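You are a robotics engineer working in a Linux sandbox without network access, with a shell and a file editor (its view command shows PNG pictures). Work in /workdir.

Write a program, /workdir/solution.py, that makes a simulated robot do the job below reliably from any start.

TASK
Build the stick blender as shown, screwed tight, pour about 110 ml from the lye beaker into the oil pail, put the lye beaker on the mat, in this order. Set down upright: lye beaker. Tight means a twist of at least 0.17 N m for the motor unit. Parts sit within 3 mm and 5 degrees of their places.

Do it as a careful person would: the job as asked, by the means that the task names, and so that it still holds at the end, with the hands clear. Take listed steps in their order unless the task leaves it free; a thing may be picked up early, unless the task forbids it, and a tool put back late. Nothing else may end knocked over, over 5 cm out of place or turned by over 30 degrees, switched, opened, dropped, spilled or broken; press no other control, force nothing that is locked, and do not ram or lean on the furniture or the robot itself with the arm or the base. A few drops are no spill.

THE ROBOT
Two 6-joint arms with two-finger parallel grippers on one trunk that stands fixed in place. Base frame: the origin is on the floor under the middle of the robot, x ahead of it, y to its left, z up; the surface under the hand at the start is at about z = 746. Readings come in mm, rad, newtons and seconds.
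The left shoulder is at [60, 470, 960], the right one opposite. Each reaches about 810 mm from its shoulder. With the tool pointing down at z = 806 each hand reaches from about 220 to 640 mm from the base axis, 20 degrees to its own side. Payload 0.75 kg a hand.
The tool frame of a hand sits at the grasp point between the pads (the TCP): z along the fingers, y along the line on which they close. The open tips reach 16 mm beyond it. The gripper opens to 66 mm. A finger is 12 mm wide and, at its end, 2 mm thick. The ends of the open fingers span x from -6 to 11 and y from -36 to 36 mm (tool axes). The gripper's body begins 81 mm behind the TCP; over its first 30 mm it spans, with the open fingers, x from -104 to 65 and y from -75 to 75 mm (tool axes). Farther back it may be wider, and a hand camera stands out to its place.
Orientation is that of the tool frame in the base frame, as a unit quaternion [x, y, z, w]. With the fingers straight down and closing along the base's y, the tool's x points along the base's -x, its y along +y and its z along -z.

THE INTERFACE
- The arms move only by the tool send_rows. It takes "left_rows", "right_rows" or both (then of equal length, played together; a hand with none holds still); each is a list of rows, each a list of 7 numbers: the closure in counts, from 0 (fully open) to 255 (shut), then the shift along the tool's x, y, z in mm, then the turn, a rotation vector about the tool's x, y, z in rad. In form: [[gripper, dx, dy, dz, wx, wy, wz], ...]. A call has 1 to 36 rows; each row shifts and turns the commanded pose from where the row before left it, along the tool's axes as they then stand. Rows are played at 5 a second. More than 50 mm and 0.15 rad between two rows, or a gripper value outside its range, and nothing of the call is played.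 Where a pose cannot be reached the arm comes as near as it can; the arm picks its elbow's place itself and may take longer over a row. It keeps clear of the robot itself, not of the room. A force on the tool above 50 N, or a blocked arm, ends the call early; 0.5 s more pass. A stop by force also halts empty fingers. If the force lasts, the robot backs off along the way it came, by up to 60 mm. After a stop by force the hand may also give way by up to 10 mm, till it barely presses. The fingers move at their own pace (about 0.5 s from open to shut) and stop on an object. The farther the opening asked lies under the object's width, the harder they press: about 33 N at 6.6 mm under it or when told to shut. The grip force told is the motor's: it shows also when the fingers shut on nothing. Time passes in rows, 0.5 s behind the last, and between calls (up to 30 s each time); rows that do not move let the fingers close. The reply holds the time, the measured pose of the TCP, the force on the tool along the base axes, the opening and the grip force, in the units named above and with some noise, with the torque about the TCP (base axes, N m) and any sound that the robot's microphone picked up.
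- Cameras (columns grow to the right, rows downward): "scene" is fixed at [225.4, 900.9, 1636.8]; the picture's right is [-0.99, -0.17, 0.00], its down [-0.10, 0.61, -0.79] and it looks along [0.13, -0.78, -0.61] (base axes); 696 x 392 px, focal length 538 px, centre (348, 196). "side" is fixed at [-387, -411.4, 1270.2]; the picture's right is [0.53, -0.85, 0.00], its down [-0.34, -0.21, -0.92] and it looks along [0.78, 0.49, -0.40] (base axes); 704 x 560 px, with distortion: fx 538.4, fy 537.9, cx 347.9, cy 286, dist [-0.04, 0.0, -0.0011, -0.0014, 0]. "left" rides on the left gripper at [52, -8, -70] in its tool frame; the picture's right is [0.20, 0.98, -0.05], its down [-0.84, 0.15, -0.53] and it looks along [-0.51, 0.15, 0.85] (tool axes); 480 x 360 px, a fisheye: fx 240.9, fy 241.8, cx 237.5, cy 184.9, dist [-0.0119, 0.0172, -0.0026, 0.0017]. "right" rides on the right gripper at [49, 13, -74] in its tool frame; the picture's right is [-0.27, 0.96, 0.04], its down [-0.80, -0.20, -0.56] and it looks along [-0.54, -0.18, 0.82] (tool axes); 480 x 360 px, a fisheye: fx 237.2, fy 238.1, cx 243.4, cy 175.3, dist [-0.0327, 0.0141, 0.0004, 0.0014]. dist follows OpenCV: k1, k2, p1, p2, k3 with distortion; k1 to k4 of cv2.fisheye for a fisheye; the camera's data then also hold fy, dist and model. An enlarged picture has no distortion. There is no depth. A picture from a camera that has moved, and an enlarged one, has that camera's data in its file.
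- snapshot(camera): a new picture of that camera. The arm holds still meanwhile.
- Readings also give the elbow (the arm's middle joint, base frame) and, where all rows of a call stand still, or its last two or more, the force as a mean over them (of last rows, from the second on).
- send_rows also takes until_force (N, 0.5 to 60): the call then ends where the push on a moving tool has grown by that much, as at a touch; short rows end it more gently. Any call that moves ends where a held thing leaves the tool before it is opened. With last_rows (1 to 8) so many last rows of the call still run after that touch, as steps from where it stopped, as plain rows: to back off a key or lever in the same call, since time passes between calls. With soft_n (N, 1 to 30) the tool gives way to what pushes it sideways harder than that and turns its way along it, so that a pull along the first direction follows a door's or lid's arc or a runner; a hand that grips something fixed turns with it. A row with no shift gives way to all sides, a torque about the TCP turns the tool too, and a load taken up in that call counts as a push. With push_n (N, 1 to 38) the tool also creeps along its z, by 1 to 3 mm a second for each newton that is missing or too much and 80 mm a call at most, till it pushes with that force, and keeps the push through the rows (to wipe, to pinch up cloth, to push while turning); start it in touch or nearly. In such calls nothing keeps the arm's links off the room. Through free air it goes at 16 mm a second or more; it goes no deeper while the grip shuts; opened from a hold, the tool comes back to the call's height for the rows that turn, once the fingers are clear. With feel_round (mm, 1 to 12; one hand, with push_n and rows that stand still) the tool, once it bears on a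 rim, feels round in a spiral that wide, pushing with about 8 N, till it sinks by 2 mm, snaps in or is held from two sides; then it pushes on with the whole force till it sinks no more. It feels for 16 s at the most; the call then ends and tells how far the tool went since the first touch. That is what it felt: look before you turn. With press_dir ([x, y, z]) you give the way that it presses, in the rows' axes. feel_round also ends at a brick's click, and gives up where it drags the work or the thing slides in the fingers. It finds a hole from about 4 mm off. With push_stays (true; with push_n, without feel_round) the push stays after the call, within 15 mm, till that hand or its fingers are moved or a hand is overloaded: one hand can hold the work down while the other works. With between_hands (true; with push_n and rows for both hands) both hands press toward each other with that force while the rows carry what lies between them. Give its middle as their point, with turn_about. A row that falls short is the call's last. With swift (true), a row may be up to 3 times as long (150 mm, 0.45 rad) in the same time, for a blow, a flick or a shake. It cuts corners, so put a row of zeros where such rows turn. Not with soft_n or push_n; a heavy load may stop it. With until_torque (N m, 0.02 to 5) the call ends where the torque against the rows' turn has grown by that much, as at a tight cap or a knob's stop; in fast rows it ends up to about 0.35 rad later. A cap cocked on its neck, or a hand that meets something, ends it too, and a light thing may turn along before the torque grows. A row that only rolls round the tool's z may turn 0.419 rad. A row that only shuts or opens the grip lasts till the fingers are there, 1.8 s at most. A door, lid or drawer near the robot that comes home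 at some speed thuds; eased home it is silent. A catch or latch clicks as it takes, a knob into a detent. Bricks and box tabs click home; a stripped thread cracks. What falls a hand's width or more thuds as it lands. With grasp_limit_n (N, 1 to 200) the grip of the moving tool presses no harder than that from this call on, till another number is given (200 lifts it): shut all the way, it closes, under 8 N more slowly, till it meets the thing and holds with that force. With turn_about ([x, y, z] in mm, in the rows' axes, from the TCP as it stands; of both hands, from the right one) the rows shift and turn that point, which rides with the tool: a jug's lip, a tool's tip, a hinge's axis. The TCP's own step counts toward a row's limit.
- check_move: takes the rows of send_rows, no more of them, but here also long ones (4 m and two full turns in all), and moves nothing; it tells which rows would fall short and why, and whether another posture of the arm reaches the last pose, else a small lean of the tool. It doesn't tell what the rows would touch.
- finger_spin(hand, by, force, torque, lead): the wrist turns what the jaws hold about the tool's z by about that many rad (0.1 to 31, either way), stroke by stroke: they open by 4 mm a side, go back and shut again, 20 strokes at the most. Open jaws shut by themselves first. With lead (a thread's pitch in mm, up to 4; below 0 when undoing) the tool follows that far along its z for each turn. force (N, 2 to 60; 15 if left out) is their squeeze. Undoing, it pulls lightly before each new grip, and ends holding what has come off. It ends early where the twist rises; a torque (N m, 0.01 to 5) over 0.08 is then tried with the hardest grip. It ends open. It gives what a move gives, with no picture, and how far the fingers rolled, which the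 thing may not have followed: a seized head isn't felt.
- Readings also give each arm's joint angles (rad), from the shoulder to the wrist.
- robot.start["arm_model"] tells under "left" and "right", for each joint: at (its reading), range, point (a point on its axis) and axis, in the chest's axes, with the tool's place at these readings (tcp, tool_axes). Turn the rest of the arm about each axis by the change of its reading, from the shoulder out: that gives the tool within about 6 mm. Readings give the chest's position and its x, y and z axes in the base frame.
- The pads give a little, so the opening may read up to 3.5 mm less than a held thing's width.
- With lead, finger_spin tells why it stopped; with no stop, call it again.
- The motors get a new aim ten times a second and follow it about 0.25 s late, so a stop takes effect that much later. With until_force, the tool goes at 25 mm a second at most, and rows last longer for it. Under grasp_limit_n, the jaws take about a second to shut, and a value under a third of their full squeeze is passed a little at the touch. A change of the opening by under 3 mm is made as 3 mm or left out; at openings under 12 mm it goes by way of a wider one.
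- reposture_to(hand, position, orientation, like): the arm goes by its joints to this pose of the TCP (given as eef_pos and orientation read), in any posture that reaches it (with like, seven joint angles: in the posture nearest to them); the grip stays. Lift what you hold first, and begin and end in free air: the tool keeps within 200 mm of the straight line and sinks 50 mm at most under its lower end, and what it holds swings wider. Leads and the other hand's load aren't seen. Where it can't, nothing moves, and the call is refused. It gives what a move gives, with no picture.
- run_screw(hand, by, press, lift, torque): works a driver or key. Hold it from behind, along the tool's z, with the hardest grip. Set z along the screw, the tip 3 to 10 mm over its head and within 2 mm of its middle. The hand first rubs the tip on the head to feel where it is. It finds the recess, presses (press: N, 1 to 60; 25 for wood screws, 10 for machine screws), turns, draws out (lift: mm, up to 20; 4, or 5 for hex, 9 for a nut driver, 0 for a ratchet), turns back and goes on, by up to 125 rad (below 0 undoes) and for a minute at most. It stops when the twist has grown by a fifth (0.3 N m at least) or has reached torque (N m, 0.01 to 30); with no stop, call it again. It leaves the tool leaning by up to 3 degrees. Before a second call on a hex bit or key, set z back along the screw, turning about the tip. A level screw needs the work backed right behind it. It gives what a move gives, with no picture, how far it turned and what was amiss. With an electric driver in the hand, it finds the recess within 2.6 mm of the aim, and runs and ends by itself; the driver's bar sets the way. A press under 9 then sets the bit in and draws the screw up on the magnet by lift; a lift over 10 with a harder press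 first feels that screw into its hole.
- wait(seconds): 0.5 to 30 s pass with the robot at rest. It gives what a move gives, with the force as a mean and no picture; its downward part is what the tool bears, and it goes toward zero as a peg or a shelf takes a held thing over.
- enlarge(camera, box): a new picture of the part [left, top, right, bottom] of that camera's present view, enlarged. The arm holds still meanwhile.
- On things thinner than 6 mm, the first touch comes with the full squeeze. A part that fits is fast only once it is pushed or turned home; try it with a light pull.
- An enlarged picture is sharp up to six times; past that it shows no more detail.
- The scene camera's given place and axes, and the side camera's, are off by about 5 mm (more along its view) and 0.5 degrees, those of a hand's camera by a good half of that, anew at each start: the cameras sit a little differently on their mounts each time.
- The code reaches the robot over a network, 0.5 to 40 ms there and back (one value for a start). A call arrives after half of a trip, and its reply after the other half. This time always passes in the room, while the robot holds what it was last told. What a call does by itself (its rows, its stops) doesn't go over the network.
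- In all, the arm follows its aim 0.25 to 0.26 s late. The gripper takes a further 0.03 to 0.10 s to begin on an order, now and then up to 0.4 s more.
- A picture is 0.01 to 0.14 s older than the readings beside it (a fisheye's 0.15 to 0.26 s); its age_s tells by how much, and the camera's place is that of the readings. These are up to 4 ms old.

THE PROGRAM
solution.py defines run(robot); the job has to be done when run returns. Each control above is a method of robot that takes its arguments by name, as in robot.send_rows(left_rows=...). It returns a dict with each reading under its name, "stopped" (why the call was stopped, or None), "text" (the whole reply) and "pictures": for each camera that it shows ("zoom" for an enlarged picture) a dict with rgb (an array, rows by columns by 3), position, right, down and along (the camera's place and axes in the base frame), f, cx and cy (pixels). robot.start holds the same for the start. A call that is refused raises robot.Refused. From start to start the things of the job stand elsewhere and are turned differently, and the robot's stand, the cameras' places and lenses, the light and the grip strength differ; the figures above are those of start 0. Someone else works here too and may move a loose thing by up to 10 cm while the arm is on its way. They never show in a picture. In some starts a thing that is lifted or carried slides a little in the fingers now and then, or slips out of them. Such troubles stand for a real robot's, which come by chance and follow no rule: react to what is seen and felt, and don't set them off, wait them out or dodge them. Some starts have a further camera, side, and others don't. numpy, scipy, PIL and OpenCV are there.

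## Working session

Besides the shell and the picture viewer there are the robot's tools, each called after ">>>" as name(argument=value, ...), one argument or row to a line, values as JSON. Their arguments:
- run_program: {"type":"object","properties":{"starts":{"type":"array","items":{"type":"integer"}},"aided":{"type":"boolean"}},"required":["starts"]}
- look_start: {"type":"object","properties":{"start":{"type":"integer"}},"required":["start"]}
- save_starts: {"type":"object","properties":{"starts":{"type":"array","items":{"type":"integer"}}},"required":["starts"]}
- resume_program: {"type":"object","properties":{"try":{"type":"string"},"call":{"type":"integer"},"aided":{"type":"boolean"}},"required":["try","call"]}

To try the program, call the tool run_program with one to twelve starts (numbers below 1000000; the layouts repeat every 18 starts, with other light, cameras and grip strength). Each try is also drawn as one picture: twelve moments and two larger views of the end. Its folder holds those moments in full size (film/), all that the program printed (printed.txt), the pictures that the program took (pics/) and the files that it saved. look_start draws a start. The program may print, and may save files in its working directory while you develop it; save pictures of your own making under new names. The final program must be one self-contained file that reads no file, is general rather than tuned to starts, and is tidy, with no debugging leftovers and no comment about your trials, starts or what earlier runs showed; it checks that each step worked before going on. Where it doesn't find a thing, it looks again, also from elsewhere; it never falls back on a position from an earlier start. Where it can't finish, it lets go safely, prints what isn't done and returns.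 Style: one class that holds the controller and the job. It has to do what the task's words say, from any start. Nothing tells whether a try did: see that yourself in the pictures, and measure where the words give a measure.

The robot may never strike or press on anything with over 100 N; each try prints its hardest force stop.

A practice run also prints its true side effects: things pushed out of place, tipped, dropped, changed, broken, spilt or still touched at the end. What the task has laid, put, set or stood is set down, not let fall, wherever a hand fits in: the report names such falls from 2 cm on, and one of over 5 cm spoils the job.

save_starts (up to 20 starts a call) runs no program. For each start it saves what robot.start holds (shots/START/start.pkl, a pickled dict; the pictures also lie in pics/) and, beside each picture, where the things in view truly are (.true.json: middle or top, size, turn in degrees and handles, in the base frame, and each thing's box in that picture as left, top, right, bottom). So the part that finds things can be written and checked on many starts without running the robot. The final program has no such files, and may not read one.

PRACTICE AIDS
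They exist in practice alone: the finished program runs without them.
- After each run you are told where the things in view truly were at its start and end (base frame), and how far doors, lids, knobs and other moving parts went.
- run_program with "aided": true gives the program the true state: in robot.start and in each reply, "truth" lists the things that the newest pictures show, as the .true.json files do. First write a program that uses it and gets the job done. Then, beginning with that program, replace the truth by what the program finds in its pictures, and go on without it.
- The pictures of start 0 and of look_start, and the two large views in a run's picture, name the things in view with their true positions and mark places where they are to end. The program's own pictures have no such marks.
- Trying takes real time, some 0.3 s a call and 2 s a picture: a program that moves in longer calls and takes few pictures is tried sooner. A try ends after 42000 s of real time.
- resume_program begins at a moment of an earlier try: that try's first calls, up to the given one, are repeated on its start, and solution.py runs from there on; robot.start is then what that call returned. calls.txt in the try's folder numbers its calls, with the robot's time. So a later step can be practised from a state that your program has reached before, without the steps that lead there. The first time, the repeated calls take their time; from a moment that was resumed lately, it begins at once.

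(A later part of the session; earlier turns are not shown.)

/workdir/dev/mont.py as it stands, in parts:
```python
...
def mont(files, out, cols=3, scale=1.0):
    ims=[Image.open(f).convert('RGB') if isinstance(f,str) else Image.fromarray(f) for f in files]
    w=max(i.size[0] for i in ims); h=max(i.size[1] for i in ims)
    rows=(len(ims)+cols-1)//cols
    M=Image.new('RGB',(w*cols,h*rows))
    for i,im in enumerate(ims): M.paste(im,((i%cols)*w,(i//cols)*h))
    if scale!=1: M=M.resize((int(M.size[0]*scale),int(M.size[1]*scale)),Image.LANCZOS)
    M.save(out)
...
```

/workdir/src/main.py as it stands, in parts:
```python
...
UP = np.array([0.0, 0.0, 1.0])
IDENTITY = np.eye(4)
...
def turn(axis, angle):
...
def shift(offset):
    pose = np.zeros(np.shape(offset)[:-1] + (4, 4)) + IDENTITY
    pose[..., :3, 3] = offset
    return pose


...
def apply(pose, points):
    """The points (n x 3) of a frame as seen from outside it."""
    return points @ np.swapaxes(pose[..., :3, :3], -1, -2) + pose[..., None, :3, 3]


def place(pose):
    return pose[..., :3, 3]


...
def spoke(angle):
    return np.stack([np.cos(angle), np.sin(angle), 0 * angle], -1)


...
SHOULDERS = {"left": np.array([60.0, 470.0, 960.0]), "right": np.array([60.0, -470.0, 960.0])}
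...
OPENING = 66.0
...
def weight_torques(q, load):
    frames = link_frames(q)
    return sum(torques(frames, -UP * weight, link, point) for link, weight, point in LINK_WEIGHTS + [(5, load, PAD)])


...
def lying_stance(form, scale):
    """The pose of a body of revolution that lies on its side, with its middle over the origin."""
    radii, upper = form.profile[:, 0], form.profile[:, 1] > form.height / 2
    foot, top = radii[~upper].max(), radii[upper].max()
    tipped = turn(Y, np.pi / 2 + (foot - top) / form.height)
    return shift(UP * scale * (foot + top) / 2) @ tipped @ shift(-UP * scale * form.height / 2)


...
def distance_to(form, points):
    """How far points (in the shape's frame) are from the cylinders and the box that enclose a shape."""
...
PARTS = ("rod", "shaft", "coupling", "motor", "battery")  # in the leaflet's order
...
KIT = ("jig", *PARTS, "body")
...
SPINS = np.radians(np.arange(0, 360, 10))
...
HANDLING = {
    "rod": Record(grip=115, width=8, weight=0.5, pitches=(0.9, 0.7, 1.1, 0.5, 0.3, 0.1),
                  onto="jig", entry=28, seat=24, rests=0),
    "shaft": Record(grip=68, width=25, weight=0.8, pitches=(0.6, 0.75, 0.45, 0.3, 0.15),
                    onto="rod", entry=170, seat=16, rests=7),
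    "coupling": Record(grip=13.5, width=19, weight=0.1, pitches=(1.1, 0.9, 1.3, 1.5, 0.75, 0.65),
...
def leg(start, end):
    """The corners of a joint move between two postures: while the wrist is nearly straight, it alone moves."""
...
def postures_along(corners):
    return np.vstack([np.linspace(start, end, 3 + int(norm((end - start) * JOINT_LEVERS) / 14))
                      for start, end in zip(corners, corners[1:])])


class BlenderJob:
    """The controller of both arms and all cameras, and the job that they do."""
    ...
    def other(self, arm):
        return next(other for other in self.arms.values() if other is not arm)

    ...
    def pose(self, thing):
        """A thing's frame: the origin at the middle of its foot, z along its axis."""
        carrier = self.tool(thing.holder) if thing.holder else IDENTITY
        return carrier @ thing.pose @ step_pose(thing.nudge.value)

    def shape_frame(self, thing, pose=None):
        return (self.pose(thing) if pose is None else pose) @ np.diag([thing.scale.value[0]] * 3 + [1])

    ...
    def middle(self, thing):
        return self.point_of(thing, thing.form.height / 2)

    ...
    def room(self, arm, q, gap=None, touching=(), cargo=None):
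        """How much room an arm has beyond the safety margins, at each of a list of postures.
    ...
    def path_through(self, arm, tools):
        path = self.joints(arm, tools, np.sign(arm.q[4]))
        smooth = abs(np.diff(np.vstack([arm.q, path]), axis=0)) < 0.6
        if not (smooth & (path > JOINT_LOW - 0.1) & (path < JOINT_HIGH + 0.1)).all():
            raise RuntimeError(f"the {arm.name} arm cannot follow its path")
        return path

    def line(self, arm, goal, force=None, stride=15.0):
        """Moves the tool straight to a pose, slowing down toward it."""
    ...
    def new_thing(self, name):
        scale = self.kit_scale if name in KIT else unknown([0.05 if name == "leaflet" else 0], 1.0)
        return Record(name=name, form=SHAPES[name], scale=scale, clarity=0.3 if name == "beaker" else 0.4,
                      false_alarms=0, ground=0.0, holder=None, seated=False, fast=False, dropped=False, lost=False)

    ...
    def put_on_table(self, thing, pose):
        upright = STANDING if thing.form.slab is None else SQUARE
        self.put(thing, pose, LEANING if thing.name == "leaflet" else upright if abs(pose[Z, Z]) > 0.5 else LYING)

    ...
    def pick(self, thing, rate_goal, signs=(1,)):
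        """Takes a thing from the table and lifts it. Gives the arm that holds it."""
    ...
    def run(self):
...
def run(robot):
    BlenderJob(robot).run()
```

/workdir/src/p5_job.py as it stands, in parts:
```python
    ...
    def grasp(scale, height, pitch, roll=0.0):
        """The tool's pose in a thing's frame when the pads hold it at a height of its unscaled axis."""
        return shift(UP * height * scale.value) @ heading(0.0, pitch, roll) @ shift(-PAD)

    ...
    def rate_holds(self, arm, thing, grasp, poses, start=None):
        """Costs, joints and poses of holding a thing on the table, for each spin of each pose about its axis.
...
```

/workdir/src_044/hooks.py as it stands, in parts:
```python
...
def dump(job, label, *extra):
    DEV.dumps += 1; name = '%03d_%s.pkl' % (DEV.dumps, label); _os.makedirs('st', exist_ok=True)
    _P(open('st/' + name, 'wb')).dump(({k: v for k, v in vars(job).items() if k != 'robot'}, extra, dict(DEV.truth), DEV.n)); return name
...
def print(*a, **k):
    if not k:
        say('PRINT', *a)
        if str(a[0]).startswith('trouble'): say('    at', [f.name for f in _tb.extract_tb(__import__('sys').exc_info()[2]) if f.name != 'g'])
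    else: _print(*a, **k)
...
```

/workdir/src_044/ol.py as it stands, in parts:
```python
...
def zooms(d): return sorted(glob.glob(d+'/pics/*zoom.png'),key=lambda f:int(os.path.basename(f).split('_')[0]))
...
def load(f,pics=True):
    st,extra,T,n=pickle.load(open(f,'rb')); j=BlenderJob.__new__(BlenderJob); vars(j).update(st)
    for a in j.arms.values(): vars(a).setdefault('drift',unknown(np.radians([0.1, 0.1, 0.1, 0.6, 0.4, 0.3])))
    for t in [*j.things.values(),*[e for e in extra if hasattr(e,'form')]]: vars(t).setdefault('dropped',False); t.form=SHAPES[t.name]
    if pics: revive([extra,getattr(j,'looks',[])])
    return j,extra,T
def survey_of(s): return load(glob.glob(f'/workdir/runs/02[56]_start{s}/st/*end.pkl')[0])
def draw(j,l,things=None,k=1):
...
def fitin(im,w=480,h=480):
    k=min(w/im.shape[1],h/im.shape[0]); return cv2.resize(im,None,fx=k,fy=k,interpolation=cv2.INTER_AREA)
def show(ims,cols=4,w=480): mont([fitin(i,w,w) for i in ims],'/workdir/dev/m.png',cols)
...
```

View /workdir/dev/m.png

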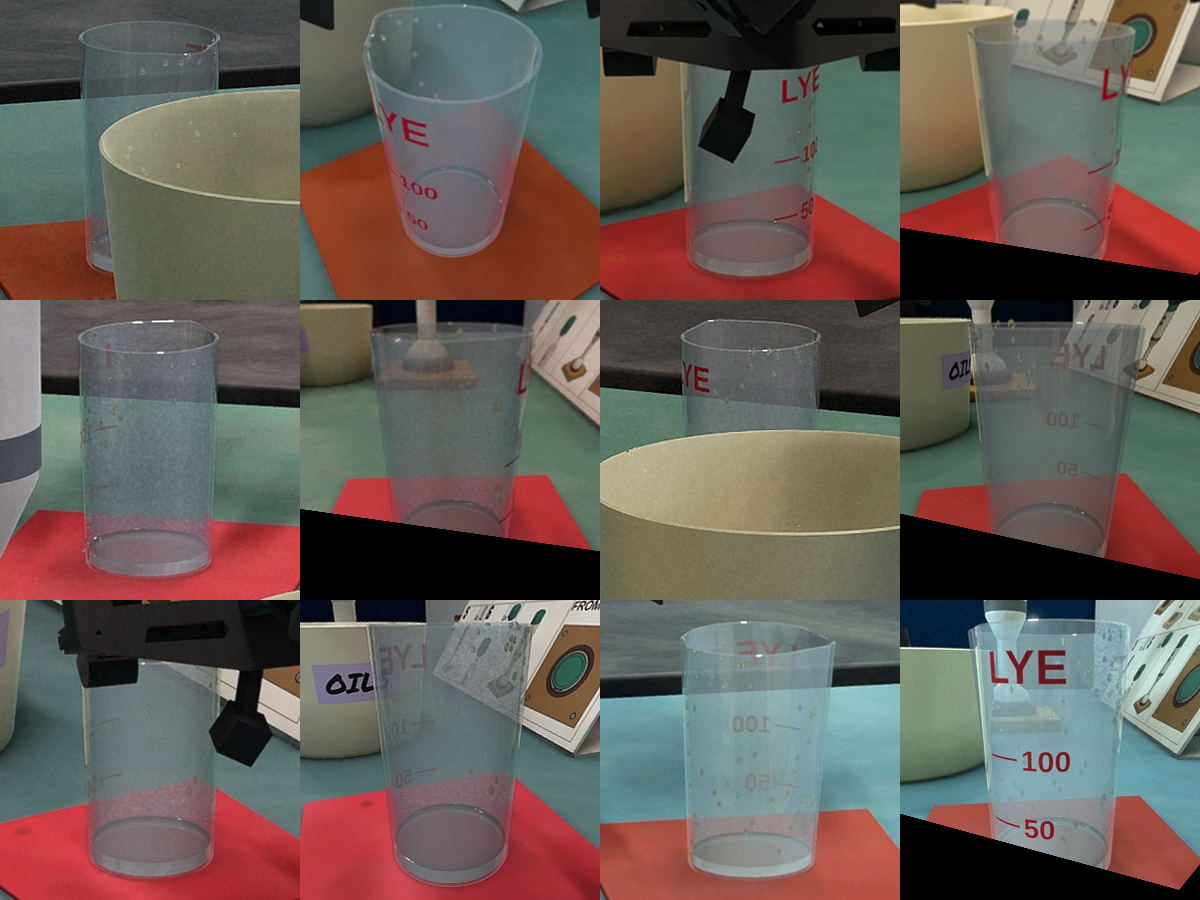

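>>> run_program(
  starts=[212,213,214,215,216,217,230,231,232,233,234,235],
)

```text
start 212: the program ran to its end; ended at 980 s after 744 calls; force stops 0; side effects: none; picture: runs/046_start212/film.png
truly, at the start (base frame, mm): beater rod middle [270.0, 454.0, 816.0], turned 175.0 degrees; blender shaft middle [406.0, 525.0, 813.0], turned 83.0 degrees; drive coupling middle [331.0, 481.0, 757.0], turned -30.0 degrees; motor unit middle [297.0, 326.0, 773.0], turned -55.0 degrees; battery pack middle [411.0, 415.0, 770.0], turned 110.0 degrees; lye beaker middle [352.0, -39.0, 795.0], turned -94.0 degrees; oil pail middle [554.0, 76.0, 795.0], turned 6.0 degrees; mat top [567.0, -91.0, 750.0], turned -75.0 degrees
truly, at the end (base frame, mm): beater rod middle [459.0, 242.0, 839.0], turned 50.0 degrees; blender shaft middle [458.0, 242.0, 828.0], turned 115.0 degrees; drive coupling middle [459.0, 242.0, 909.0], turned 8.0 degrees; motor unit middle [458.0, 242.0, 942.0], turned -120.0 degrees; battery pack middle [458.0, 242.0, 1015.0], turned -23.0 degrees; lye beaker middle [568.0, -90.0, 798.0], turned -115.0 degrees; oil pail middle [554.0, 76.0, 795.0], turned 6.0 degrees; mat top [567.0, -91.0, 750.0], turned -75.0 degrees
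the motor takes a twist of about 0.20 N m
the motor takes a twist of about 0.65 N m
the pail has taken about 114 ml of the beaker's 120 ml
all done

start 213: the program ran to its end; ended at 876 s after 669 calls; force stops 0; side effects: none; picture: runs/046_start213/film.png
truly, at the start (base frame, mm): beater rod middle [546.0, -11.0, 830.0], turned 59.0 degrees; blender shaft middle [323.0, 207.0, 827.0], turned 141.0 degrees; drive coupling middle [416.0, 262.0, 762.0], turned -117.0 degrees; motor unit middle [266.0, 44.0, 780.0], turned -90.0 degrees; battery pack middle [481.0, 192.0, 777.0], turned 88.0 degrees; lye beaker middle [242.0, -172.0, 799.0], turned 98.0 degrees; oil pail middle [384.0, -118.0, 799.0], turned -86.0 degrees; mat top [404.0, -324.0, 754.0], turned -100.0 degrees
truly, at the end (base frame, mm): beater rod middle [445.0, 24.0, 856.0], turned 18.0 degrees; blender shaft middle [446.0, 24.0, 844.0], turned 30.0 degrees; drive coupling middle [445.0, 25.0, 936.0], turned 177.0 degrees; motor unit middle [446.0, 24.0, 975.0], turned 8.0 degrees; battery pack middle [446.0, 24.0, 1058.0], turned 82.0 degrees; lye beaker middle [408.0, -325.0, 802.0], turned 69.0 degrees; oil pail middle [384.0, -118.0, 799.0], turned -86.0 degrees; mat top [404.0, -324.0, 754.0], turned -100.0 degrees
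the motor takes a twist of about 0.26 N m
the motor takes a twist of about 0.92 N m
the pail has taken about 117 ml of the beaker's 120 ml
all done

start 214: the program ran to its end; ended at 929 s after 731 calls; force stops 0; side effects: none; picture: runs/046_start214/film.png
truly, at the start (base frame, mm): beater rod middle [316.0, 199.0, 816.0], turned -10.0 degrees; blender shaft middle [393.0, 161.0, 813.0], turned 2.0 degrees; drive coupling middle [369.0, 48.0, 751.0], turned -1.0 degrees; motor unit middle [563.0, 105.0, 769.0], turned -168.0 degrees; battery pack middle [340.0, -23.0, 766.0], turned 139.0 degrees; lye beaker middle [380.0, -250.0, 789.0], turned -158.0 degrees; oil pail middle [537.0, -255.0, 789.0], turned 119.0 degrees; mat top [496.0, -380.0, 744.0], turned -96.0 degrees
truly, at the end (base frame, mm): beater rod middle [513.0, -30.0, 840.0], turned -48.0 degrees; blender shaft middle [513.0, -30.0, 829.0], turned -32.0 degrees; drive coupling middle [514.0, -31.0, 916.0], turned -71.0 degrees; motor unit middle [513.0, -30.0, 953.0], turned 14.0 degrees; battery pack middle [513.0, -30.0, 1031.0], turned -152.0 degrees; lye beaker middle [498.0, -378.0, 792.0], turned -163.0 degrees; oil pail middle [537.0, -255.0, 789.0], turned 119.0 degrees; mat top [496.0, -380.0, 744.0], turned -96.0 degrees
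looking for the coupling
the motor takes a twist of about 0.21 N m
the motor takes a twist of about 0.54 N m
the pail has taken about 117 ml of the beaker's 120 ml
all done

start 215: the program ran to its end; ended at 908 s after 696 calls; force stops 0; side effects: none; picture: runs/046_start215/film.png
truly, at the start (base frame, mm): beater rod middle [314.0, 108.0, 810.0], turned -114.0 degrees; blender shaft middle [530.0, 315.0, 807.0], turned -161.0 degrees; drive coupling middle [260.0, 354.0, 746.0], turned 100.0 degrees; motor unit middle [408.0, 239.0, 763.0], turned -91.0 degrees; battery pack middle [336.0, 297.0, 760.0], turned -84.0 degrees; lye beaker middle [273.0, -288.0, 783.0], turned 44.0 degrees; oil pail middle [378.0, -95.0, 783.0], turned -172.0 degrees; mat top [423.0, -290.0, 738.0], turned -94.0 degrees
truly, at the end (base frame, mm): beater rod middle [430.0, 60.0, 834.0], turned -63.0 degrees; blender shaft middle [429.0, 60.0, 823.0], turned 98.0 degrees; drive coupling middle [430.0, 60.0, 910.0], turned 99.0 degrees; motor unit middle [429.0, 60.0, 946.0], turned 121.0 degrees; battery pack middle [429.0, 60.0, 1025.0], turned -65.0 degrees; lye beaker middle [430.0, -289.0, 786.0], turned 34.0 degrees; oil pail middle [378.0, -95.0, 783.0], turned -172.0 degrees; mat top [423.0, -290.0, 738.0], turned -94.0 degrees
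the motor takes a twist of about 0.20 N m
the motor takes a twist of about 0.51 N m
the pail has taken about 114 ml of the beaker's 119 ml
all done

start 216: the program ran to its end; ended at 949 s after 730 calls; force stops 0; side effects: none; picture: runs/046_start216/film.png
truly, at the start (base frame, mm): beater rod middle [422.0, 267.0, 821.0], turned -65.0 degrees; blender shaft middle [326.0, 3.0, 818.0], turned 133.0 degrees; drive coupling middle [305.0, -68.0, 756.0], turned -77.0 degrees; motor unit middle [559.0, 163.0, 774.0], turned -73.0 degrees; battery pack middle [612.0, 252.0, 771.0], turned -20.0 degrees; lye beaker middle [306.0, -178.0, 793.0], turned 25.0 degrees; oil pail middle [491.0, -131.0, 794.0], turned -164.0 degrees; mat top [438.0, -331.0, 749.0], turned -104.0 degrees
truly, at the end (base frame, mm): beater rod middle [500.0, 14.0, 846.0], turned -168.0 degrees; blender shaft middle [500.0, 14.0, 835.0], turned 50.0 degrees; drive coupling middle [500.0, 14.0, 922.0], turned -88.0 degrees; motor unit middle [500.0, 14.0, 959.0], turned -46.0 degrees; battery pack middle [500.0, 14.0, 1038.0], turned 29.0 degrees; lye beaker middle [439.0, -329.0, 796.0], turned -4.0 degrees; oil pail middle [491.0, -131.0, 794.0], turned -164.0 degrees; mat top [438.0, -331.0, 749.0], turned -104.0 degrees
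the motor takes a twist of about 0.29 N m
the motor takes a twist of about 0.50 N m
the pail has taken about 117 ml of the beaker's 119 ml
all done

start 217: the program ran to its end; ended at 907 s after 748 calls; force stops 0; side effects: none; picture: runs/046_start217/film.png
truly, at the start (base frame, mm): beater rod middle [362.0, 162.0, 802.0], turned -54.0 degrees; blender shaft middle [550.0, 207.0, 799.0], turned 136.0 degrees; drive coupling middle [339.0, 218.0, 744.0], turned -132.0 degrees; motor unit middle [289.0, 417.0, 760.0], turned -110.0 degrees; battery pack middle [354.0, -10.0, 757.0], turned 135.0 degrees; lye beaker middle [409.0, -335.0, 782.0], turned 10.0 degrees; oil pail middle [388.0, -202.0, 782.0], turned 98.0 degrees; mat top [522.0, -365.0, 738.0], turned -84.0 degrees
truly, at the end (base frame, mm): beater rod middle [467.0, -19.0, 824.0], turned 166.0 degrees; blender shaft middle [467.0, -19.0, 814.0], turned 35.0 degrees; drive coupling middle [467.0, -19.0, 893.0], turned -81.0 degrees; motor unit middle [467.0, -19.0, 926.0], turned 1.0 degrees; battery pack middle [467.0, -19.0, 997.0], turned -156.0 degrees; lye beaker middle [525.0, -365.0, 785.0], turned -60.0 degrees; oil pail middle [388.0, -202.0, 782.0], turned 98.0 degrees; mat top [522.0, -365.0, 738.0], turned -84.0 degrees
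the motor takes a twist of about 0.29 N m
the motor takes a twist of about 0.46 N m
the pail has taken about 119 ml of the beaker's 120 ml
all done

start 230: the program ran to its end; ended at 1095 s after 833 calls; force stops 0; side effects: none; picture: runs/046_start230/film.png
truly, at the start (base frame, mm): beater rod middle [270.0, 454.0, 816.0], turned 175.0 degrees; blender shaft middle [406.0, 525.0, 813.0], turned 83.0 degrees; drive coupling middle [331.0, 481.0, 757.0], turned -30.0 degrees; motor unit middle [297.0, 326.0, 773.0], turned -55.0 degrees; battery pack middle [411.0, 415.0, 770.0], turned 110.0 degrees; lye beaker middle [352.0, -39.0, 795.0], turned -94.0 degrees; oil pail middle [554.0, 76.0, 795.0], turned 6.0 degrees; mat top [567.0, -91.0, 750.0], turned -75.0 degrees
truly, at the end (base frame, mm): beater rod middle [459.0, 242.0, 839.0], turned -22.0 degrees; blender shaft middle [460.0, 242.0, 828.0], turned 19.0 degrees; drive coupling middle [459.0, 242.0, 909.0], turned -29.0 degrees; motor unit middle [460.0, 242.0, 942.0], turned 164.0 degrees; battery pack middle [460.0, 242.0, 1015.0], turned 89.0 degrees; lye beaker middle [572.0, -91.0, 798.0], turned -115.0 degrees; oil pail middle [554.0, 76.0, 795.0], turned 6.0 degrees; mat top [567.0, -91.0, 750.0], turned -75.0 degrees
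looking for the coupling
the motor takes a twist of about 0.22 N m
the motor takes a twist of about 0.36 N m
the pail has taken about 115 ml of the beaker's 120 ml
looking for the beaker
all done

start 231: the program ran to its end; ended at 892 s after 689 calls; force stops 0; side effects: none; picture: runs/046_start231/film.png
truly, at the start (base frame, mm): beater rod middle [546.0, -11.0, 830.0], turned 59.0 degrees; blender shaft middle [323.0, 207.0, 827.0], turned 141.0 degrees; drive coupling middle [416.0, 262.0, 762.0], turned -117.0 degrees; motor unit middle [266.0, 44.0, 780.0], turned -90.0 degrees; battery pack middle [481.0, 192.0, 777.0], turned 88.0 degrees; lye beaker middle [242.0, -172.0, 799.0], turned 98.0 degrees; oil pail middle [384.0, -118.0, 799.0], turned -86.0 degrees; mat top [404.0, -324.0, 754.0], turned -100.0 degrees
truly, at the end (base frame, mm): beater rod middle [445.0, 24.0, 856.0], turned 23.0 degrees; blender shaft middle [445.0, 23.0, 844.0], turned 66.0 degrees; drive coupling middle [445.0, 24.0, 936.0], turned -167.0 degrees; motor unit middle [445.0, 23.0, 975.0], turned 36.0 degrees; battery pack middle [445.0, 23.0, 1058.0], turned 137.0 degrees; lye beaker middle [403.0, -323.0, 802.0], turned 58.0 degrees; oil pail middle [384.0, -118.0, 799.0], turned -86.0 degrees; mat top [404.0, -324.0, 754.0], turned -100.0 degrees
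the motor takes a twist of about 0.26 N m
the motor takes a twist of about 0.49 N m
the pail has taken about 117 ml of the beaker's 119 ml
all done

start 232: the program ran to its end; ended at 966 s after 757 calls; force stops 0; side effects: none; picture: runs/046_start232/film.png
truly, at the start (base frame, mm): beater rod middle [316.0, 199.0, 816.0], turned -10.0 degrees; blender shaft middle [393.0, 161.0, 813.0], turned 2.0 degrees; drive coupling middle [369.0, 48.0, 751.0], turned -1.0 degrees; motor unit middle [563.0, 105.0, 769.0], turned -168.0 degrees; battery pack middle [340.0, -23.0, 766.0], turned 139.0 degrees; lye beaker middle [380.0, -250.0, 789.0], turned -158.0 degrees; oil pail middle [537.0, -255.0, 789.0], turned 119.0 degrees; mat top [496.0, -380.0, 744.0], turned -96.0 degrees
truly, at the end (base frame, mm): beater rod middle [513.0, -30.0, 840.0], turned -42.0 degrees; blender shaft middle [512.0, -29.0, 829.0], turned -37.0 degrees; drive coupling middle [512.0, -30.0, 916.0], turned 61.0 degrees; motor unit middle [512.0, -29.0, 953.0], turned 2.0 degrees; battery pack middle [512.0, -29.0, 1031.0], turned 50.0 degrees; lye beaker middle [498.0, -379.0, 792.0], turned -157.0 degrees; oil pail middle [537.0, -255.0, 789.0], turned 119.0 degrees; mat top [496.0, -380.0, 744.0], turned -96.0 degrees
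the motor takes a twist of about 0.19 N m
the motor takes a twist of about 0.46 N m
the pail has taken about 110 ml of the beaker's 120 ml
all done

start 233: the program ran to its end; ended at 946 s after 718 calls; force stops 0; side effects: none; picture: runs/046_start233/film.png
truly, at the start (base frame, mm): beater rod middle [314.0, 108.0, 810.0], turned -114.0 degrees; blender shaft middle [530.0, 315.0, 807.0], turned -161.0 degrees; drive coupling middle [260.0, 354.0, 746.0], turned 100.0 degrees; motor unit middle [408.0, 239.0, 763.0], turned -91.0 degrees; battery pack middle [336.0, 297.0, 760.0], turned -84.0 degrees; lye beaker middle [273.0, -288.0, 783.0], turned 44.0 degrees; oil pail middle [378.0, -95.0, 783.0], turned -172.0 degrees; mat top [423.0, -290.0, 738.0], turned -94.0 degrees
truly, at the end (base frame, mm): beater rod middle [430.0, 61.0, 834.0], turned -69.0 degrees; blender shaft middle [429.0, 60.0, 823.0], turned 75.0 degrees; drive coupling middle [430.0, 61.0, 910.0], turned 84.0 degrees; motor unit middle [429.0, 60.0, 946.0], turned 122.0 degrees; battery pack middle [429.0, 60.0, 1025.0], turned 36.0 degrees; lye beaker middle [426.0, -288.0, 786.0], turned 22.0 degrees; oil pail middle [378.0, -95.0, 783.0], turned -172.0 degrees; mat top [423.0, -290.0, 738.0], turned -94.0 degrees
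looking for the motor
the motor takes a twist of about 0.23 N m
the motor takes a twist of about 0.46 N m
the pail has taken about 117 ml of the beaker's 120 ml
all done

start 234: the program ran to its end; ended at 865 s after 678 calls; force stops 0; side effects: none; picture: runs/046_start234/film.png
truly, at the start (base frame, mm): beater rod middle [422.0, 267.0, 821.0], turned -65.0 degrees; blender shaft middle [326.0, 3.0, 818.0], turned 133.0 degrees; drive coupling middle [305.0, -68.0, 756.0], turned -77.0 degrees; motor unit middle [559.0, 163.0, 774.0], turned -73.0 degrees; battery pack middle [612.0, 252.0, 771.0], turned -20.0 degrees; lye beaker middle [306.0, -178.0, 793.0], turned 25.0 degrees; oil pail middle [491.0, -131.0, 794.0], turned -164.0 degrees; mat top [438.0, -331.0, 749.0], turned -104.0 degrees
truly, at the end (base frame, mm): beater rod middle [500.0, 14.0, 846.0], turned -155.0 degrees; blender shaft middle [500.0, 14.0, 835.0], turned -5.0 degrees; drive coupling middle [500.0, 14.0, 922.0], turned -113.0 degrees; motor unit middle [500.0, 14.0, 959.0], turned -41.0 degrees; battery pack middle [500.0, 14.0, 1038.0], turned 16.0 degrees; lye beaker middle [439.0, -330.0, 796.0], turned -13.0 degrees; oil pail middle [491.0, -131.0, 794.0], turned -164.0 degrees; mat top [438.0, -331.0, 749.0], turned -104.0 degrees
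the motor takes a twist of about 0.14 N m
the motor takes a twist of about 0.61 N m
the pail has taken about 115 ml of the beaker's 119 ml
all done

start 235: the program ran to its end; ended at 967 s after 785 calls; force stops 0; side effects: none; picture: runs/046_start235/film.png
truly, at the start (base frame, mm): beater rod middle [362.0, 162.0, 802.0], turned -54.0 degrees; blender shaft middle [550.0, 207.0, 799.0], turned 136.0 degrees; drive coupling middle [339.0, 218.0, 744.0], turned -132.0 degrees; motor unit middle [289.0, 417.0, 760.0], turned -110.0 degrees; battery pack middle [354.0, -10.0, 757.0], turned 135.0 degrees; lye beaker middle [409.0, -335.0, 782.0], turned 10.0 degrees; oil pail middle [388.0, -202.0, 782.0], turned 98.0 degrees; mat top [522.0, -365.0, 738.0], turned -84.0 degrees
truly, at the end (base frame, mm): beater rod middle [467.0, -19.0, 824.0], turned 166.0 degrees; blender shaft middle [467.0, -18.0, 814.0], turned 29.0 degrees; drive coupling middle [467.0, -19.0, 893.0], turned 84.0 degrees; motor unit middle [467.0, -18.0, 926.0], turned 3.0 degrees; battery pack middle [467.0, -18.0, 997.0], turned -156.0 degrees; lye beaker middle [523.0, -364.0, 785.0], turned -61.0 degrees; oil pail middle [388.0, -202.0, 782.0], turned 98.0 degrees; mat top [522.0, -365.0, 738.0], turned -84.0 degrees
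looking for the coupling
the motor takes a twist of about 0.30 N m
the motor takes a twist of about 0.75 N m
the pail has taken about 118 ml of the beaker's 121 ml
all done
```

```bash
cd /workdir && cp solution.py src_044/solution_verified_046.py && for d in runs/04[56]_*; do ls $d/pics/000_side.png >/dev/null 2>&1 || echo -n "${d#runs/} "; done; echo "(no side cam)"; cd src; cat > t13.py <<'E'
from ol import *
ims=[]
for d in sorted(glob.glob('/workdir/runs/'+sys.argv[1]+'_*')):
    im=np.array(Image.open(zooms(d)[-1]).convert('RGB')); im=fitin(im,300,300).copy(); cv2.putText(im,d.split('start')[1],(4,18),0,.6,(255,255,0),2); ims.append(im)
show(ims,4,300)
E
rm -f ../dev/m.png; python t13.py 046
```

```text
(no side cam)
```

View /workdir/dev/m.png

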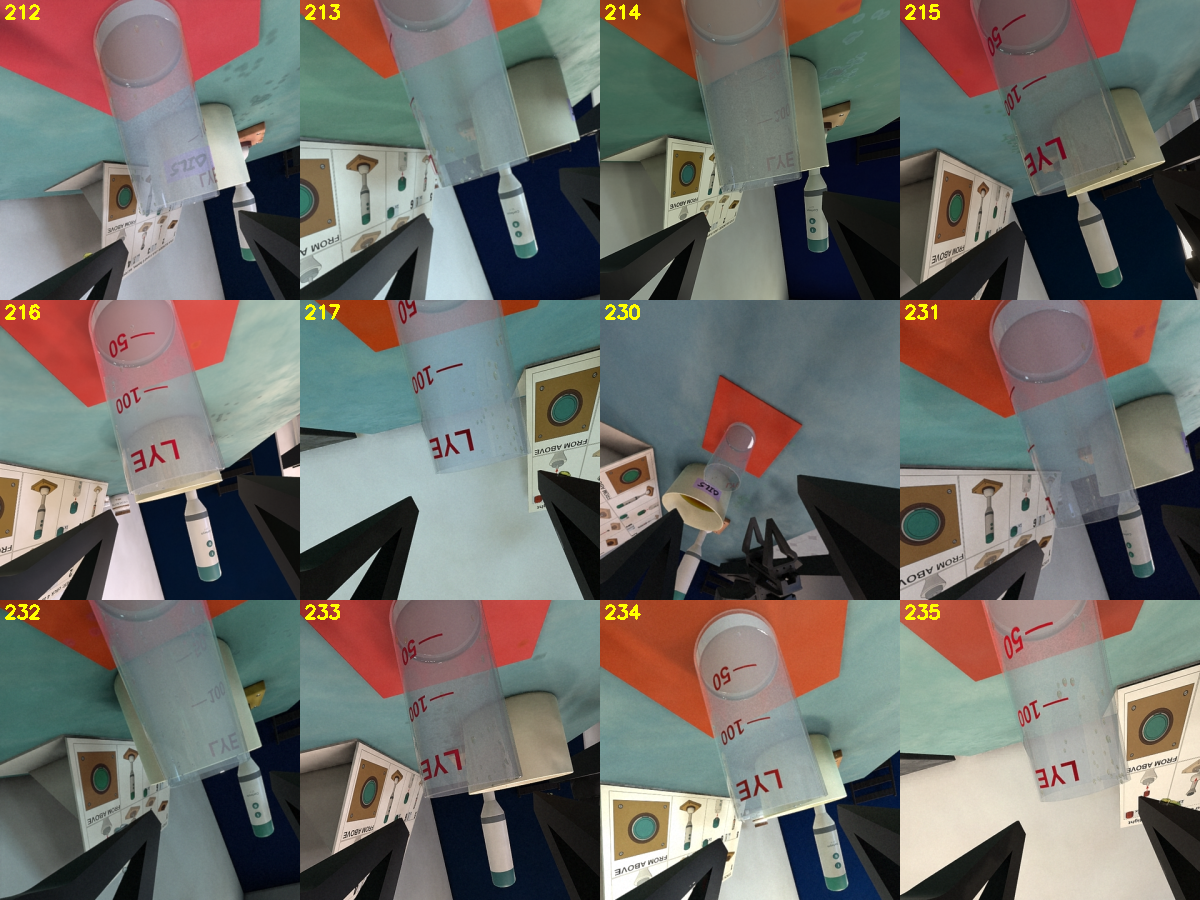

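```bash
cd /workdir/src && wc -l fake.py o?.py t?.py; cat fake.py | cut -c1-260
```

```text
   27 fake.py
   21 o1.py
   19 o2.py
   29 o3.py
   18 o4.py
   59 ol.py
    7 t1.py
    9 t2.py
    4 t3.py
   13 t4.py
   11 t5.py
   14 t6.py
    9 t7.py
    4 t8.py
   16 t9.py
  260 total
import pickle, time, numpy as np
from main import *
class Fake:
    """kinematic stand-in for the robot"""
    Refused=KeyError
    def __init__(s,n):
        s.start=pickle.load(open(f'/workdir/shots/{n}/start.pkl','rb')); s.q={h:read_joints(s.start,h) for h in SHOULDERS}; s.n=0; s.pics=0; s.gap={h:66 for h in SHOULDERS}
    def reply(s):
        r=dict(text='',stopped=None); s.n+=1
        for h,q in s.q.items():
            m=-np.sign(SHOULDERS[h][1]); r.update({h+'_joint angles':np.insert(q*[m,1,1,m,1,m],2,0),h+'_eef_pos':place(tool_frame(q))+SHOULDERS[h],h+'_finger_gap':s.gap[h],h+'_ft_torque':[0,0,0]})
        return r
    def wait(s,seconds): return s.reply()
    def send_rows(s,**kw):
        for h in s.q:
            for row in kw.get(h+'_rows',[]):
                assert norm(row[1:4])<50 and norm(row[4:])<.15
                T=tool_frame(s.q[h])@step_pose(np.array(row[1:])); s.q[h]=min((joints_for(T,b) for b in(1,-1)),key=lambda q:abs(q-s.q[h]).sum())
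        return s.reply()
    def enlarge(s,camera,box):
        s.pics+=1; p=dict(s.start['pictures'][camera]); p['rgb']=p['rgb'][:64,:64]; return dict(text='',stopped=None,pictures=dict(zoom=p))
if __name__=='__main__':
    for n in (0,4,11):
        t=time.time(); r=Fake(n); j=BlenderJob(r); L=j.tour(); print(n,r.n,r.pics,time.time()-t)
    np.set_printoptions(precision=2,suppress=True)
    for h in SHOULDERS:
        Q,c=np.unique([l.posture[h].q for l in L if l.camera.name==h],axis=0,return_counts=True); print(np.c_[Q,c,place(j.tool(j.arms[h],Q)).round()])
```

```bash
cd /workdir/src && cat > t14.py <<'E'
from ol import *
D={}
for f in sorted(glob.glob('/workdir/runs/0[34]*/st/02[01]_mount.pkl')): D[int(f.split('start')[1].split('/')[0])%18]=f
out={}
for k in sorted(D):
    j=load(D[k],False)[0]; J=j.middle(j.things['jig'])*[1,1,0]; m=j.middle(j.things['mat'])-J; yaw=np.arctan2(m[1],m[0])+np.pi/2-.056
    F=shift(J)@turn(Z,yaw); out[k]=dict(f=D[k],F=F,yaw=yaw,rel={n:inv(F)@j.pose(t) for n,t in j.things.items()},mid={n:apply(inv(F),j.middle(t)[None])[0] for n,t in j.things.items()},W={n:j.middle(t) for n,t in j.things.items()},scale=j.kit_scale.value[0],table=j.table.value[0])
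pickle.dump(out,open('../dev/layouts.pkl','wb'))
print(' '.join('%d:(%.0f,%.0f,%.0f)'%(k,*place(o['F'])[:2],np.degrees(o['yaw'])) for k,o in out.items()))
for n in out[0]['mid']:
    A=np.array([o['mid'][n][:2] for o in out.values()]); W=np.array([o['W'][n][:2] for o in out.values()]); r=norm(W-SHOULDERS['left' if n in KIT else 'right'][:2],axis=1)
    print(n,A.min(0).round(),A.max(0).round(),'reach',r.min().round(),r.max().round(),'base',W.min(0).round(),W.max(0).round())
N=[n for n in out[0]['mid'] if n!='leaflet']
print(N); print(np.array([[min(norm((o['mid'][a]-o['mid'][b])[:2]) for o in out.values()) for a in N] for b in N]).astype(int))
print({n:sorted({round(o['rel'][n][2,2]) for o in out.values()}) for n in PARTS})
E
python t14.py
```

```text
0:(501,12,-14) 1:(470,-14,6) 2:(399,2,5) 3:(439,82,10) 4:(461,-5,-8) 5:(441,75,14) 6:(425,-12,3) 7:(424,-24,-2) 8:(434,191,11) 9:(479,-64,-4) 10:(436,39,-4) 11:(508,136,7) 12:(501,24,7) 13:(434,35,-5) 14:(453,242,15) 15:(446,23,-10) 16:(512,-28,-6) 17:(430,59,-4)
pail [-150. -221.] [71. 17.] reach 403.0 732.0 base [ 275. -253.] [599.  76.]
jig [-0. -0.] [0. 0.] reach 454.0 679.0 base [399. -64.] [512. 242.]
mat [  20. -350.] [  20. -349.] reach 374.0 628.0 base [ 405. -414.] [568. -91.]
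leaflet [215. -92.] [311.  42.] reach 731.0 1008.0 base [ 656. -151.] [810. 311.]
shaft [-188.  -51.] [126. 387.] reach 238.0 593.0 base [222.   2.] [628. 524.]
motor [-179.  -32.] [133. 451.] reach 237.0 695.0 base [268.  -9.] [563. 463.]
battery [-172.  -11.] [174. 349.] reach 243.0 596.0 base [258. -34.] [642. 477.]
rod [-219.  -17.] [126. 324.] reach 204.0 686.0 base [225. -12.] [549. 452.]
coupling [-196. -125.] [140. 334.] reach 232.0 765.0 base [ 261. -101.] [569. 514.]
beaker [-177. -395.] [ 93. -80.] reach 262.0 654.0 base [ 230. -381.] [604. -39.]
['pail', 'jig', 'mat', 'shaft', 'motor', 'battery', 'rod', 'coupling', 'beaker']
[[  0 143 131 203 200 181 131 145 134]
 [143   0 349 139 128 113 100  90 167]
 [131 349   0 351 337 389 343 288 110]
 [203 139 351   0 101  88  86  73 182]
 [200 128 337 101   0  92 121  85 217]
 [181 113 389  88  92   0  88  75 230]
 [131 100 343  86 121  88   0  61 122]
 [145  90 288  73  85  75  61   0 110]
 [134 167 110 182 217 230 122 110   0]]
{'rod': [1], 'shaft': [1], 'coupling': [1], 'motor': [0], 'battery': [1]}
```

```bash
cd /workdir/src && cat > sim.py <<'E'
"""the whole job on made-up layouts, with perfect sight and ideal arms: tests the planning alone"""
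from ol import *
import main, traceback
from multiprocessing import Pool
LAY=pickle.load(open('/workdir/dev/layouts.pkl','rb'))
class Sim(BlenderJob):
    def call(s,*a,**k): raise NotImplementedError
    def pause(s,t=0): pass
    def follow(s,arm,path,force=None):
        arm.q=arm.aim=np.array(path[-1]); w=weight_torques(arm.q,arm.load)[1]
    def check_aim(s,*a): pass
    def set_gap(s,arm,gap,**k): arm.gap=gap; arm.closure=255*(1-gap/OPENING)
    def close_on(s,arm,t): arm.gap=HANDLING[t.name].width*t.scale.value[0]-1.5; arm.closure=255; return True
    def survey(s): pass
    def look(s,*a): return []
    def still_in_place(s,*a): return True
    def measure_held(s,*a): pass
    def check_seat(s,*a): pass
    def lower(s,arm,goal,stride=3): s.line(arm,goal); return 0
    def click_home(s,*a): return True
    def lift(s,arm,t):
        BlenderJob.lift(s,arm,t); w=weight_torques(arm.q,arm.load)[1]
        if w>10.25: s.notes.append('W%.1f:%s'%(w,t.name))
        if s.margin<1: s.notes.append('m%d:%s'%(s.margin,t.name))
    def set_down(s,arm,t,pose):
        if s.oil_level is None: s.notes.append('moved:'+t.name)
        BlenderJob.set_down(s,arm,t,pose)
    def screw(s,arm,part,stroke,press,twist,helper=None):
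        tool,axis=s.tool(arm),shift(s.middle(part))
        if part.name=='body': s.notes.append('aloft%d'%stroke)
        s.follow(arm,s.path_through(arm,axis@turn(Z,-SPINS[1]*np.linspace(0,stroke,2*stroke+1)[1:])@inv(axis)@tool)[:2*s.random.integers(1,stroke+1)]); return True
    def level_in_pail(s): return 35 if s.oil_level is None else 41
    def attempt(s,*actions):
        try:
            for a in actions: a()
        except Exception as e:
            s.notes.append('[%s @%s]'%(repr(e)[14:-2] if type(e) is RuntimeError else repr(e),'>'.join([f.name for f in traceback.extract_tb(e.__traceback__)][2:5]))); s.troubles+=1
            if s.troubles==1: pickle.dump((dict(vars(s)),(),{},0),open('/workdir/dev/sim_%d.pkl'%s.seed,'wb'))
            if s.troubles>=3: raise KeyboardInterrupt
            return False
        return True
def make(seed):
    r=np.random.default_rng(seed); pick=lambda:LAY[r.integers(18)]
    j=load(pick()['f'],False)[0]; j.__class__=Sim; j.seed=seed; j.notes=[]; j.troubles=0; j.random=r; T=j.things; j.oil_level=None
    for t in T.values():
        for k,v in vars(j.new_thing(t.name)).items(): vars(t).setdefault(k,v)
    while True:
        F=shift([r.uniform(395,515),np.clip(place(pick()['F'])[1]+r.normal(0,35),-75,250),0])@turn(Z,np.radians(r.uniform(-15,15)))
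        if norm((place(F)-SHOULDERS['left'])[:2])<690: break
    o=pick(); done=['jig','mat','leaflet']
    for n in done: j.put_on_table(T[n],F@o['rel'][n])
    for n in ('pail','beaker','motor','shaft','battery','rod','coupling'):
        t=T[n]
        while True:
            p=apply(F,(pick()['mid'][r.choice(PARTS) if n in PARTS else n]+r.normal(0,45,3))[None]*[1,1,0])[0]
            j.put_on_table(t,shift(p)@(turn(Z,r.uniform(0,7))@lying_stance(t.form,t.scale.value[0]) if n=='motor' else IDENTITY))
            P=apply(j.shape_frame(t),np.vstack([a*spoke(SPINS)+z*UP for a,z,_ in [*t.form.profile,(27*(n=='motor'),t.form.height/2,0)]]))
            d=norm((p-SHOULDERS['left' if n in PARTS else 'right'])[:2])
            if P[:,0].min()>192 and p[0]<645 and 200<d<dict(beaker=690,motor=720).get(n,770) and all(distance_to(T[m].form,apply(inv(j.shape_frame(T[m])),Q)).min()>28 for m in done for Q in (P,P*[1,1,0]+UP*(95 if m=='pail' else 10))): break
        done.append(n)
    return j
def one(seed):
    j=make(seed); t0=time.time(); main.print=lambda *a:None; ok=True
    try: j.run()
    except KeyboardInterrupt: ok=False
    return '%d %s %.0fs %s'%(seed,'ok' if ok else 'FAIL',time.time()-t0,' '.join(dict.fromkeys(j.notes)))
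if __name__=='__main__':
    S=range(*map(int,sys.argv[1].split(':'))) if ':' in sys.argv[1] else map(int,sys.argv[1:])
    for l in Pool(2).imap_unordered(one,S): print(l,flush=True)
E
timeout 560 python sim.py 0:40 > ../dev/sim0.txt 2>&1; wc -l ../dev/sim0.txt; cut -c1-260 ../dev/sim0.txt | grep -v -E 'ok [0-9]+s *$' | tail -30
```

```text
40 ../dev/sim0.txt
5 ok 12s aloft5
16 ok 14s moved:motor
21 ok 8s aloft5
26 ok 13s aloft5
38 ok 12s aloft5
```

```bash
cd /workdir/src && python sim.py 40:440 > ../dev/sim1.txt 2>&1; wc -l ../dev/sim1.txt
```

```text
Still running in the background as job /tmp/bash_jobs.1000/6d2d065b9ade (pid 14336).
```

```bash
cd /workdir/src; wc -l ../dev/sim1.txt; ls /tmp/bash_jobs.1000/6d2d065b9ade; grep -E 'FAIL|\[' ../dev/sim1.txt | cut -c1-260
```

```text
400 ../dev/sim1.txt
pid
rc
stderr
stdout
waiter
42 FAIL 27s [the beaker cannot be taken @pick]
50 ok 16s [the right arm finds no free way @tighten>tighten_aloft>travel] moved:body aloft5
55 FAIL 10s aloft3 [the beaker cannot be taken @pick]
56 ok 15s [the right arm finds no free way @tighten>tighten_in_jig>reach]
122 ok 11s [the left arm finds no free way @park_both>park>travel] aloft5
128 FAIL 12s [the shaft cannot be taken @insert>pick]
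165 ok 15s [the right arm finds no free way @tighten>tighten_aloft>travel] moved:body aloft5
203 ok 11s aloft5 [the left arm finds no free way @park_both>park>travel]
219 FAIL 17s [the coupling cannot be taken @insert>pick]
233 FAIL 12s [the coupling cannot be taken @insert>pick]
338 FAIL 10s [the coupling cannot be taken @insert>pick]
370 FAIL 13s [the right arm finds no free way @tighten>tighten_aloft>travel] moved:body
403 FAIL 10s [the coupling cannot be taken @insert>pick]
```

```bash
cd /workdir/src && awk '{for(i=4;i<=NF;i++) print $i}' ../dev/sim1.txt | grep -E '^(W|m-|moved|aloft)' | sort | uniq -c | tr '\n' ' ' | sed -E 's/ +/ /g'; cat > t15.py <<'E'
from sim import *
ims=[]
for s in map(int,sys.argv[1:]):
    j=make(s); im=np.full((230,330,3),255,np.uint8); px=lambda p:(int(165-p[1]*.27+15),int(228-p[0]*.27))
    for n,t in j.things.items():
        if t.form.slab is not None: P=t.form.slab*[[1,1,1],[-1,1,1],[-1,-1,1],[1,-1,1]]
        else: P=np.vstack([a*spoke(SPINS)+z*UP for a,z,_ in t.form.profile])
        cv2.polylines(im,[cv2.convexHull(np.array([px(p) for p in apply(j.shape_frame(t),P)]))],True,(0,0,0)); cv2.putText(im,n[:2],px(j.middle(t)),0,.4,(255,0,0))
    for h in SHOULDERS.values(): cv2.circle(im,px(h),5,(0,0,255)); cv2.circle(im,px(h),int(650*.27),(180,180,255))
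    cv2.putText(im,str(s),(3,14),0,.5,(0,128,0)); ims.append(im)
mont(ims,'/workdir/dev/m.png',4)
E
rm -f ../dev/m.png; python t15.py 42 55 128 219 233 338 403 370
```

```text
 15 aloft3 34 aloft5 1 m-3:battery 1 m-3:beaker 2 m-3:coupling 1 moved:battery 3 moved:body 6 moved:coupling 
```

View /workdir/dev/m.png

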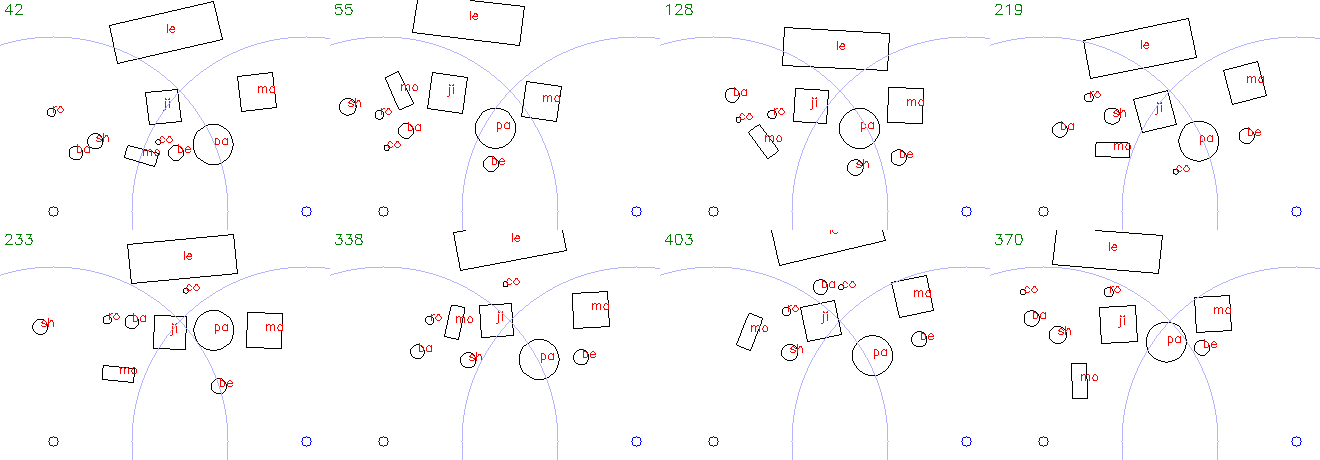

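```bash
cd /workdir/src && cat > t16.py <<'E'
from sim import *
def route(s,arm,goal):
    try: return BlenderJob.route(s,arm,goal)
    except RuntimeError:
        o=s.other(arm); P=postures_along(leg(arm.q,goal)); r=s.room(arm,P)
        print(s.seed,arm.name,'from',arm.q,'to',goal,'room',r[::len(r)//8].round(),r[-1].round(),'other',o.q,'sweep',len(o.sweep),place(s.tool(arm,goal)).round(),place(s.tool(o)).round())
        pickle.dump((dict(vars(s)),(arm,goal),{},0),open('/workdir/dev/rt_%d.pkl'%s.seed,'wb')); raise KeyboardInterrupt
Sim.route=route
Pool(2).map(one,[50,56,122,165,203,370])
for s,n in ((42,'beaker'),(55,'beaker'),(128,'shaft'),(219,'coupling')):
    j=load('/workdir/dev/sim_%d.pkl'%s,False)[0]; t=j.things[n]; j.margin=1; out=[]
    for a in j.arms.values():
        for p in (0,.15,.3,.45,.6,.8,1,1.2,1.5):
            for roll in (0,np.pi):
                c=j.rate_holds(a,t,j.grasp(t.scale,HANDLING[n].grip,p,roll),j.pose(t))[0].min()
                if c<99: out.append('%s%.2f%s:%.1f'%(a.name[0],p,'R'*(roll>0),c))
    print(s,n,j.middle(t).round(),*out)
E
python t16.py
```

```text
50 right from [ 0.   -0.45  1.75  0.    1.3   0.  ] to [0.76 0.91 1.39 2.23 0.82 0.62] room [237. 254. 247. 179. 125.  71.  17.   6.  21.] 25.0 other [-1.01  0.82  0.93  1.1   1.78 -1.84] sweep 0 [457.  67. 129.] [465. 134. 250.]
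122 left from [-0.88 -0.33  2.67 -0.86 -0.72  0.55] to [ 0.   -0.45  1.75  0.    1.3   0.  ] room [ 24.  -1.  23. -20.   8.   9.  23.  79. 154.] 189.0 other [ 0.   -0.45  1.75  0.    1.3   0.  ] sweep 0 [376. 471. 415.] [ 375. -472.  417.]
203 left from [-1.05 -0.08  2.39 -1.46 -0.93  0.93] to [ 0.   -0.45  1.75  0.    1.3   0.  ] room [ 22.   1.  40.  52.  23.  42.  73. 119. 197.] 197.0 other [1.05 0.63 1.08 0.05 0.83 0.14] sweep 0 [377. 468. 426.] [366.  89. 219.]
56 right from [ 0.   -0.45  1.75  0.    1.3   0.  ] to [ 1.26  0.7   1.76  0.75 -0.7  -0.52] room [244. 271. 255. 161.  77.  46.  26.  17.  12.] 26.0 other [-0.98  0.29  1.43  0.4   1.19 -1.13] sweep 0 [343.  52. 125.] [395.  97. 274.]
165 right from [ 0.   -0.45  1.75  0.    1.3   0.  ] to [0.85 0.7  1.6  2.17 0.67 0.65] room [246. 261. 280. 227. 167. 112.  48.   7.   6.   2.] 2.0 other [-1.17  0.58  1.37  1.11  1.71 -2.03] sweep 0 [387.  69. 144.] [394. 135. 251.]
370 right from [ 0.   -0.45  1.75  0.    1.3   0.  ] to [ 1.3   0.84  1.59 -2.45  0.95 -0.49] room [244. 255. 271. 291. 220. 133.  67.  -5.  10.] 16.0 other [-1.16  0.46  1.55  1.12  1.56 -2.03] sweep 0 [343.  92. 135.] [393. 136. 268.]
42 beaker [278.  14.  48.] l0.30:0.2 l0.45:0.2 l0.45R:0.2 l0.60:0.2 l0.60R:0.2 l0.80:0.3 l0.80R:0.3 l1.00:0.3 l1.00R:0.3 l1.20:0.3 l1.20R:0.3 l1.50:0.2 l1.50R:0.2 r1.20:0.4 r1.20R:0.3 r1.50:0.2 r1.50R:0.2
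55 beaker [237.  71.  48.] l1.20:0.7 l1.20R:0.3 l1.50:0.3 l1.50R:0.3 r1.20:0.8 r1.20R:0.6 r1.50:0.5 r1.50R:0.4
128 shaft [223. -57.  67.] l1.00:0.9 l1.00R:0.8 l1.20:1.0 l1.50:1.0 l1.50R:1.0 r1.00:1.4 r1.00R:0.8 r1.20:1.0 r1.50:1.0 r1.50R:1.0
219 coupling [209. -22.  10.]
```

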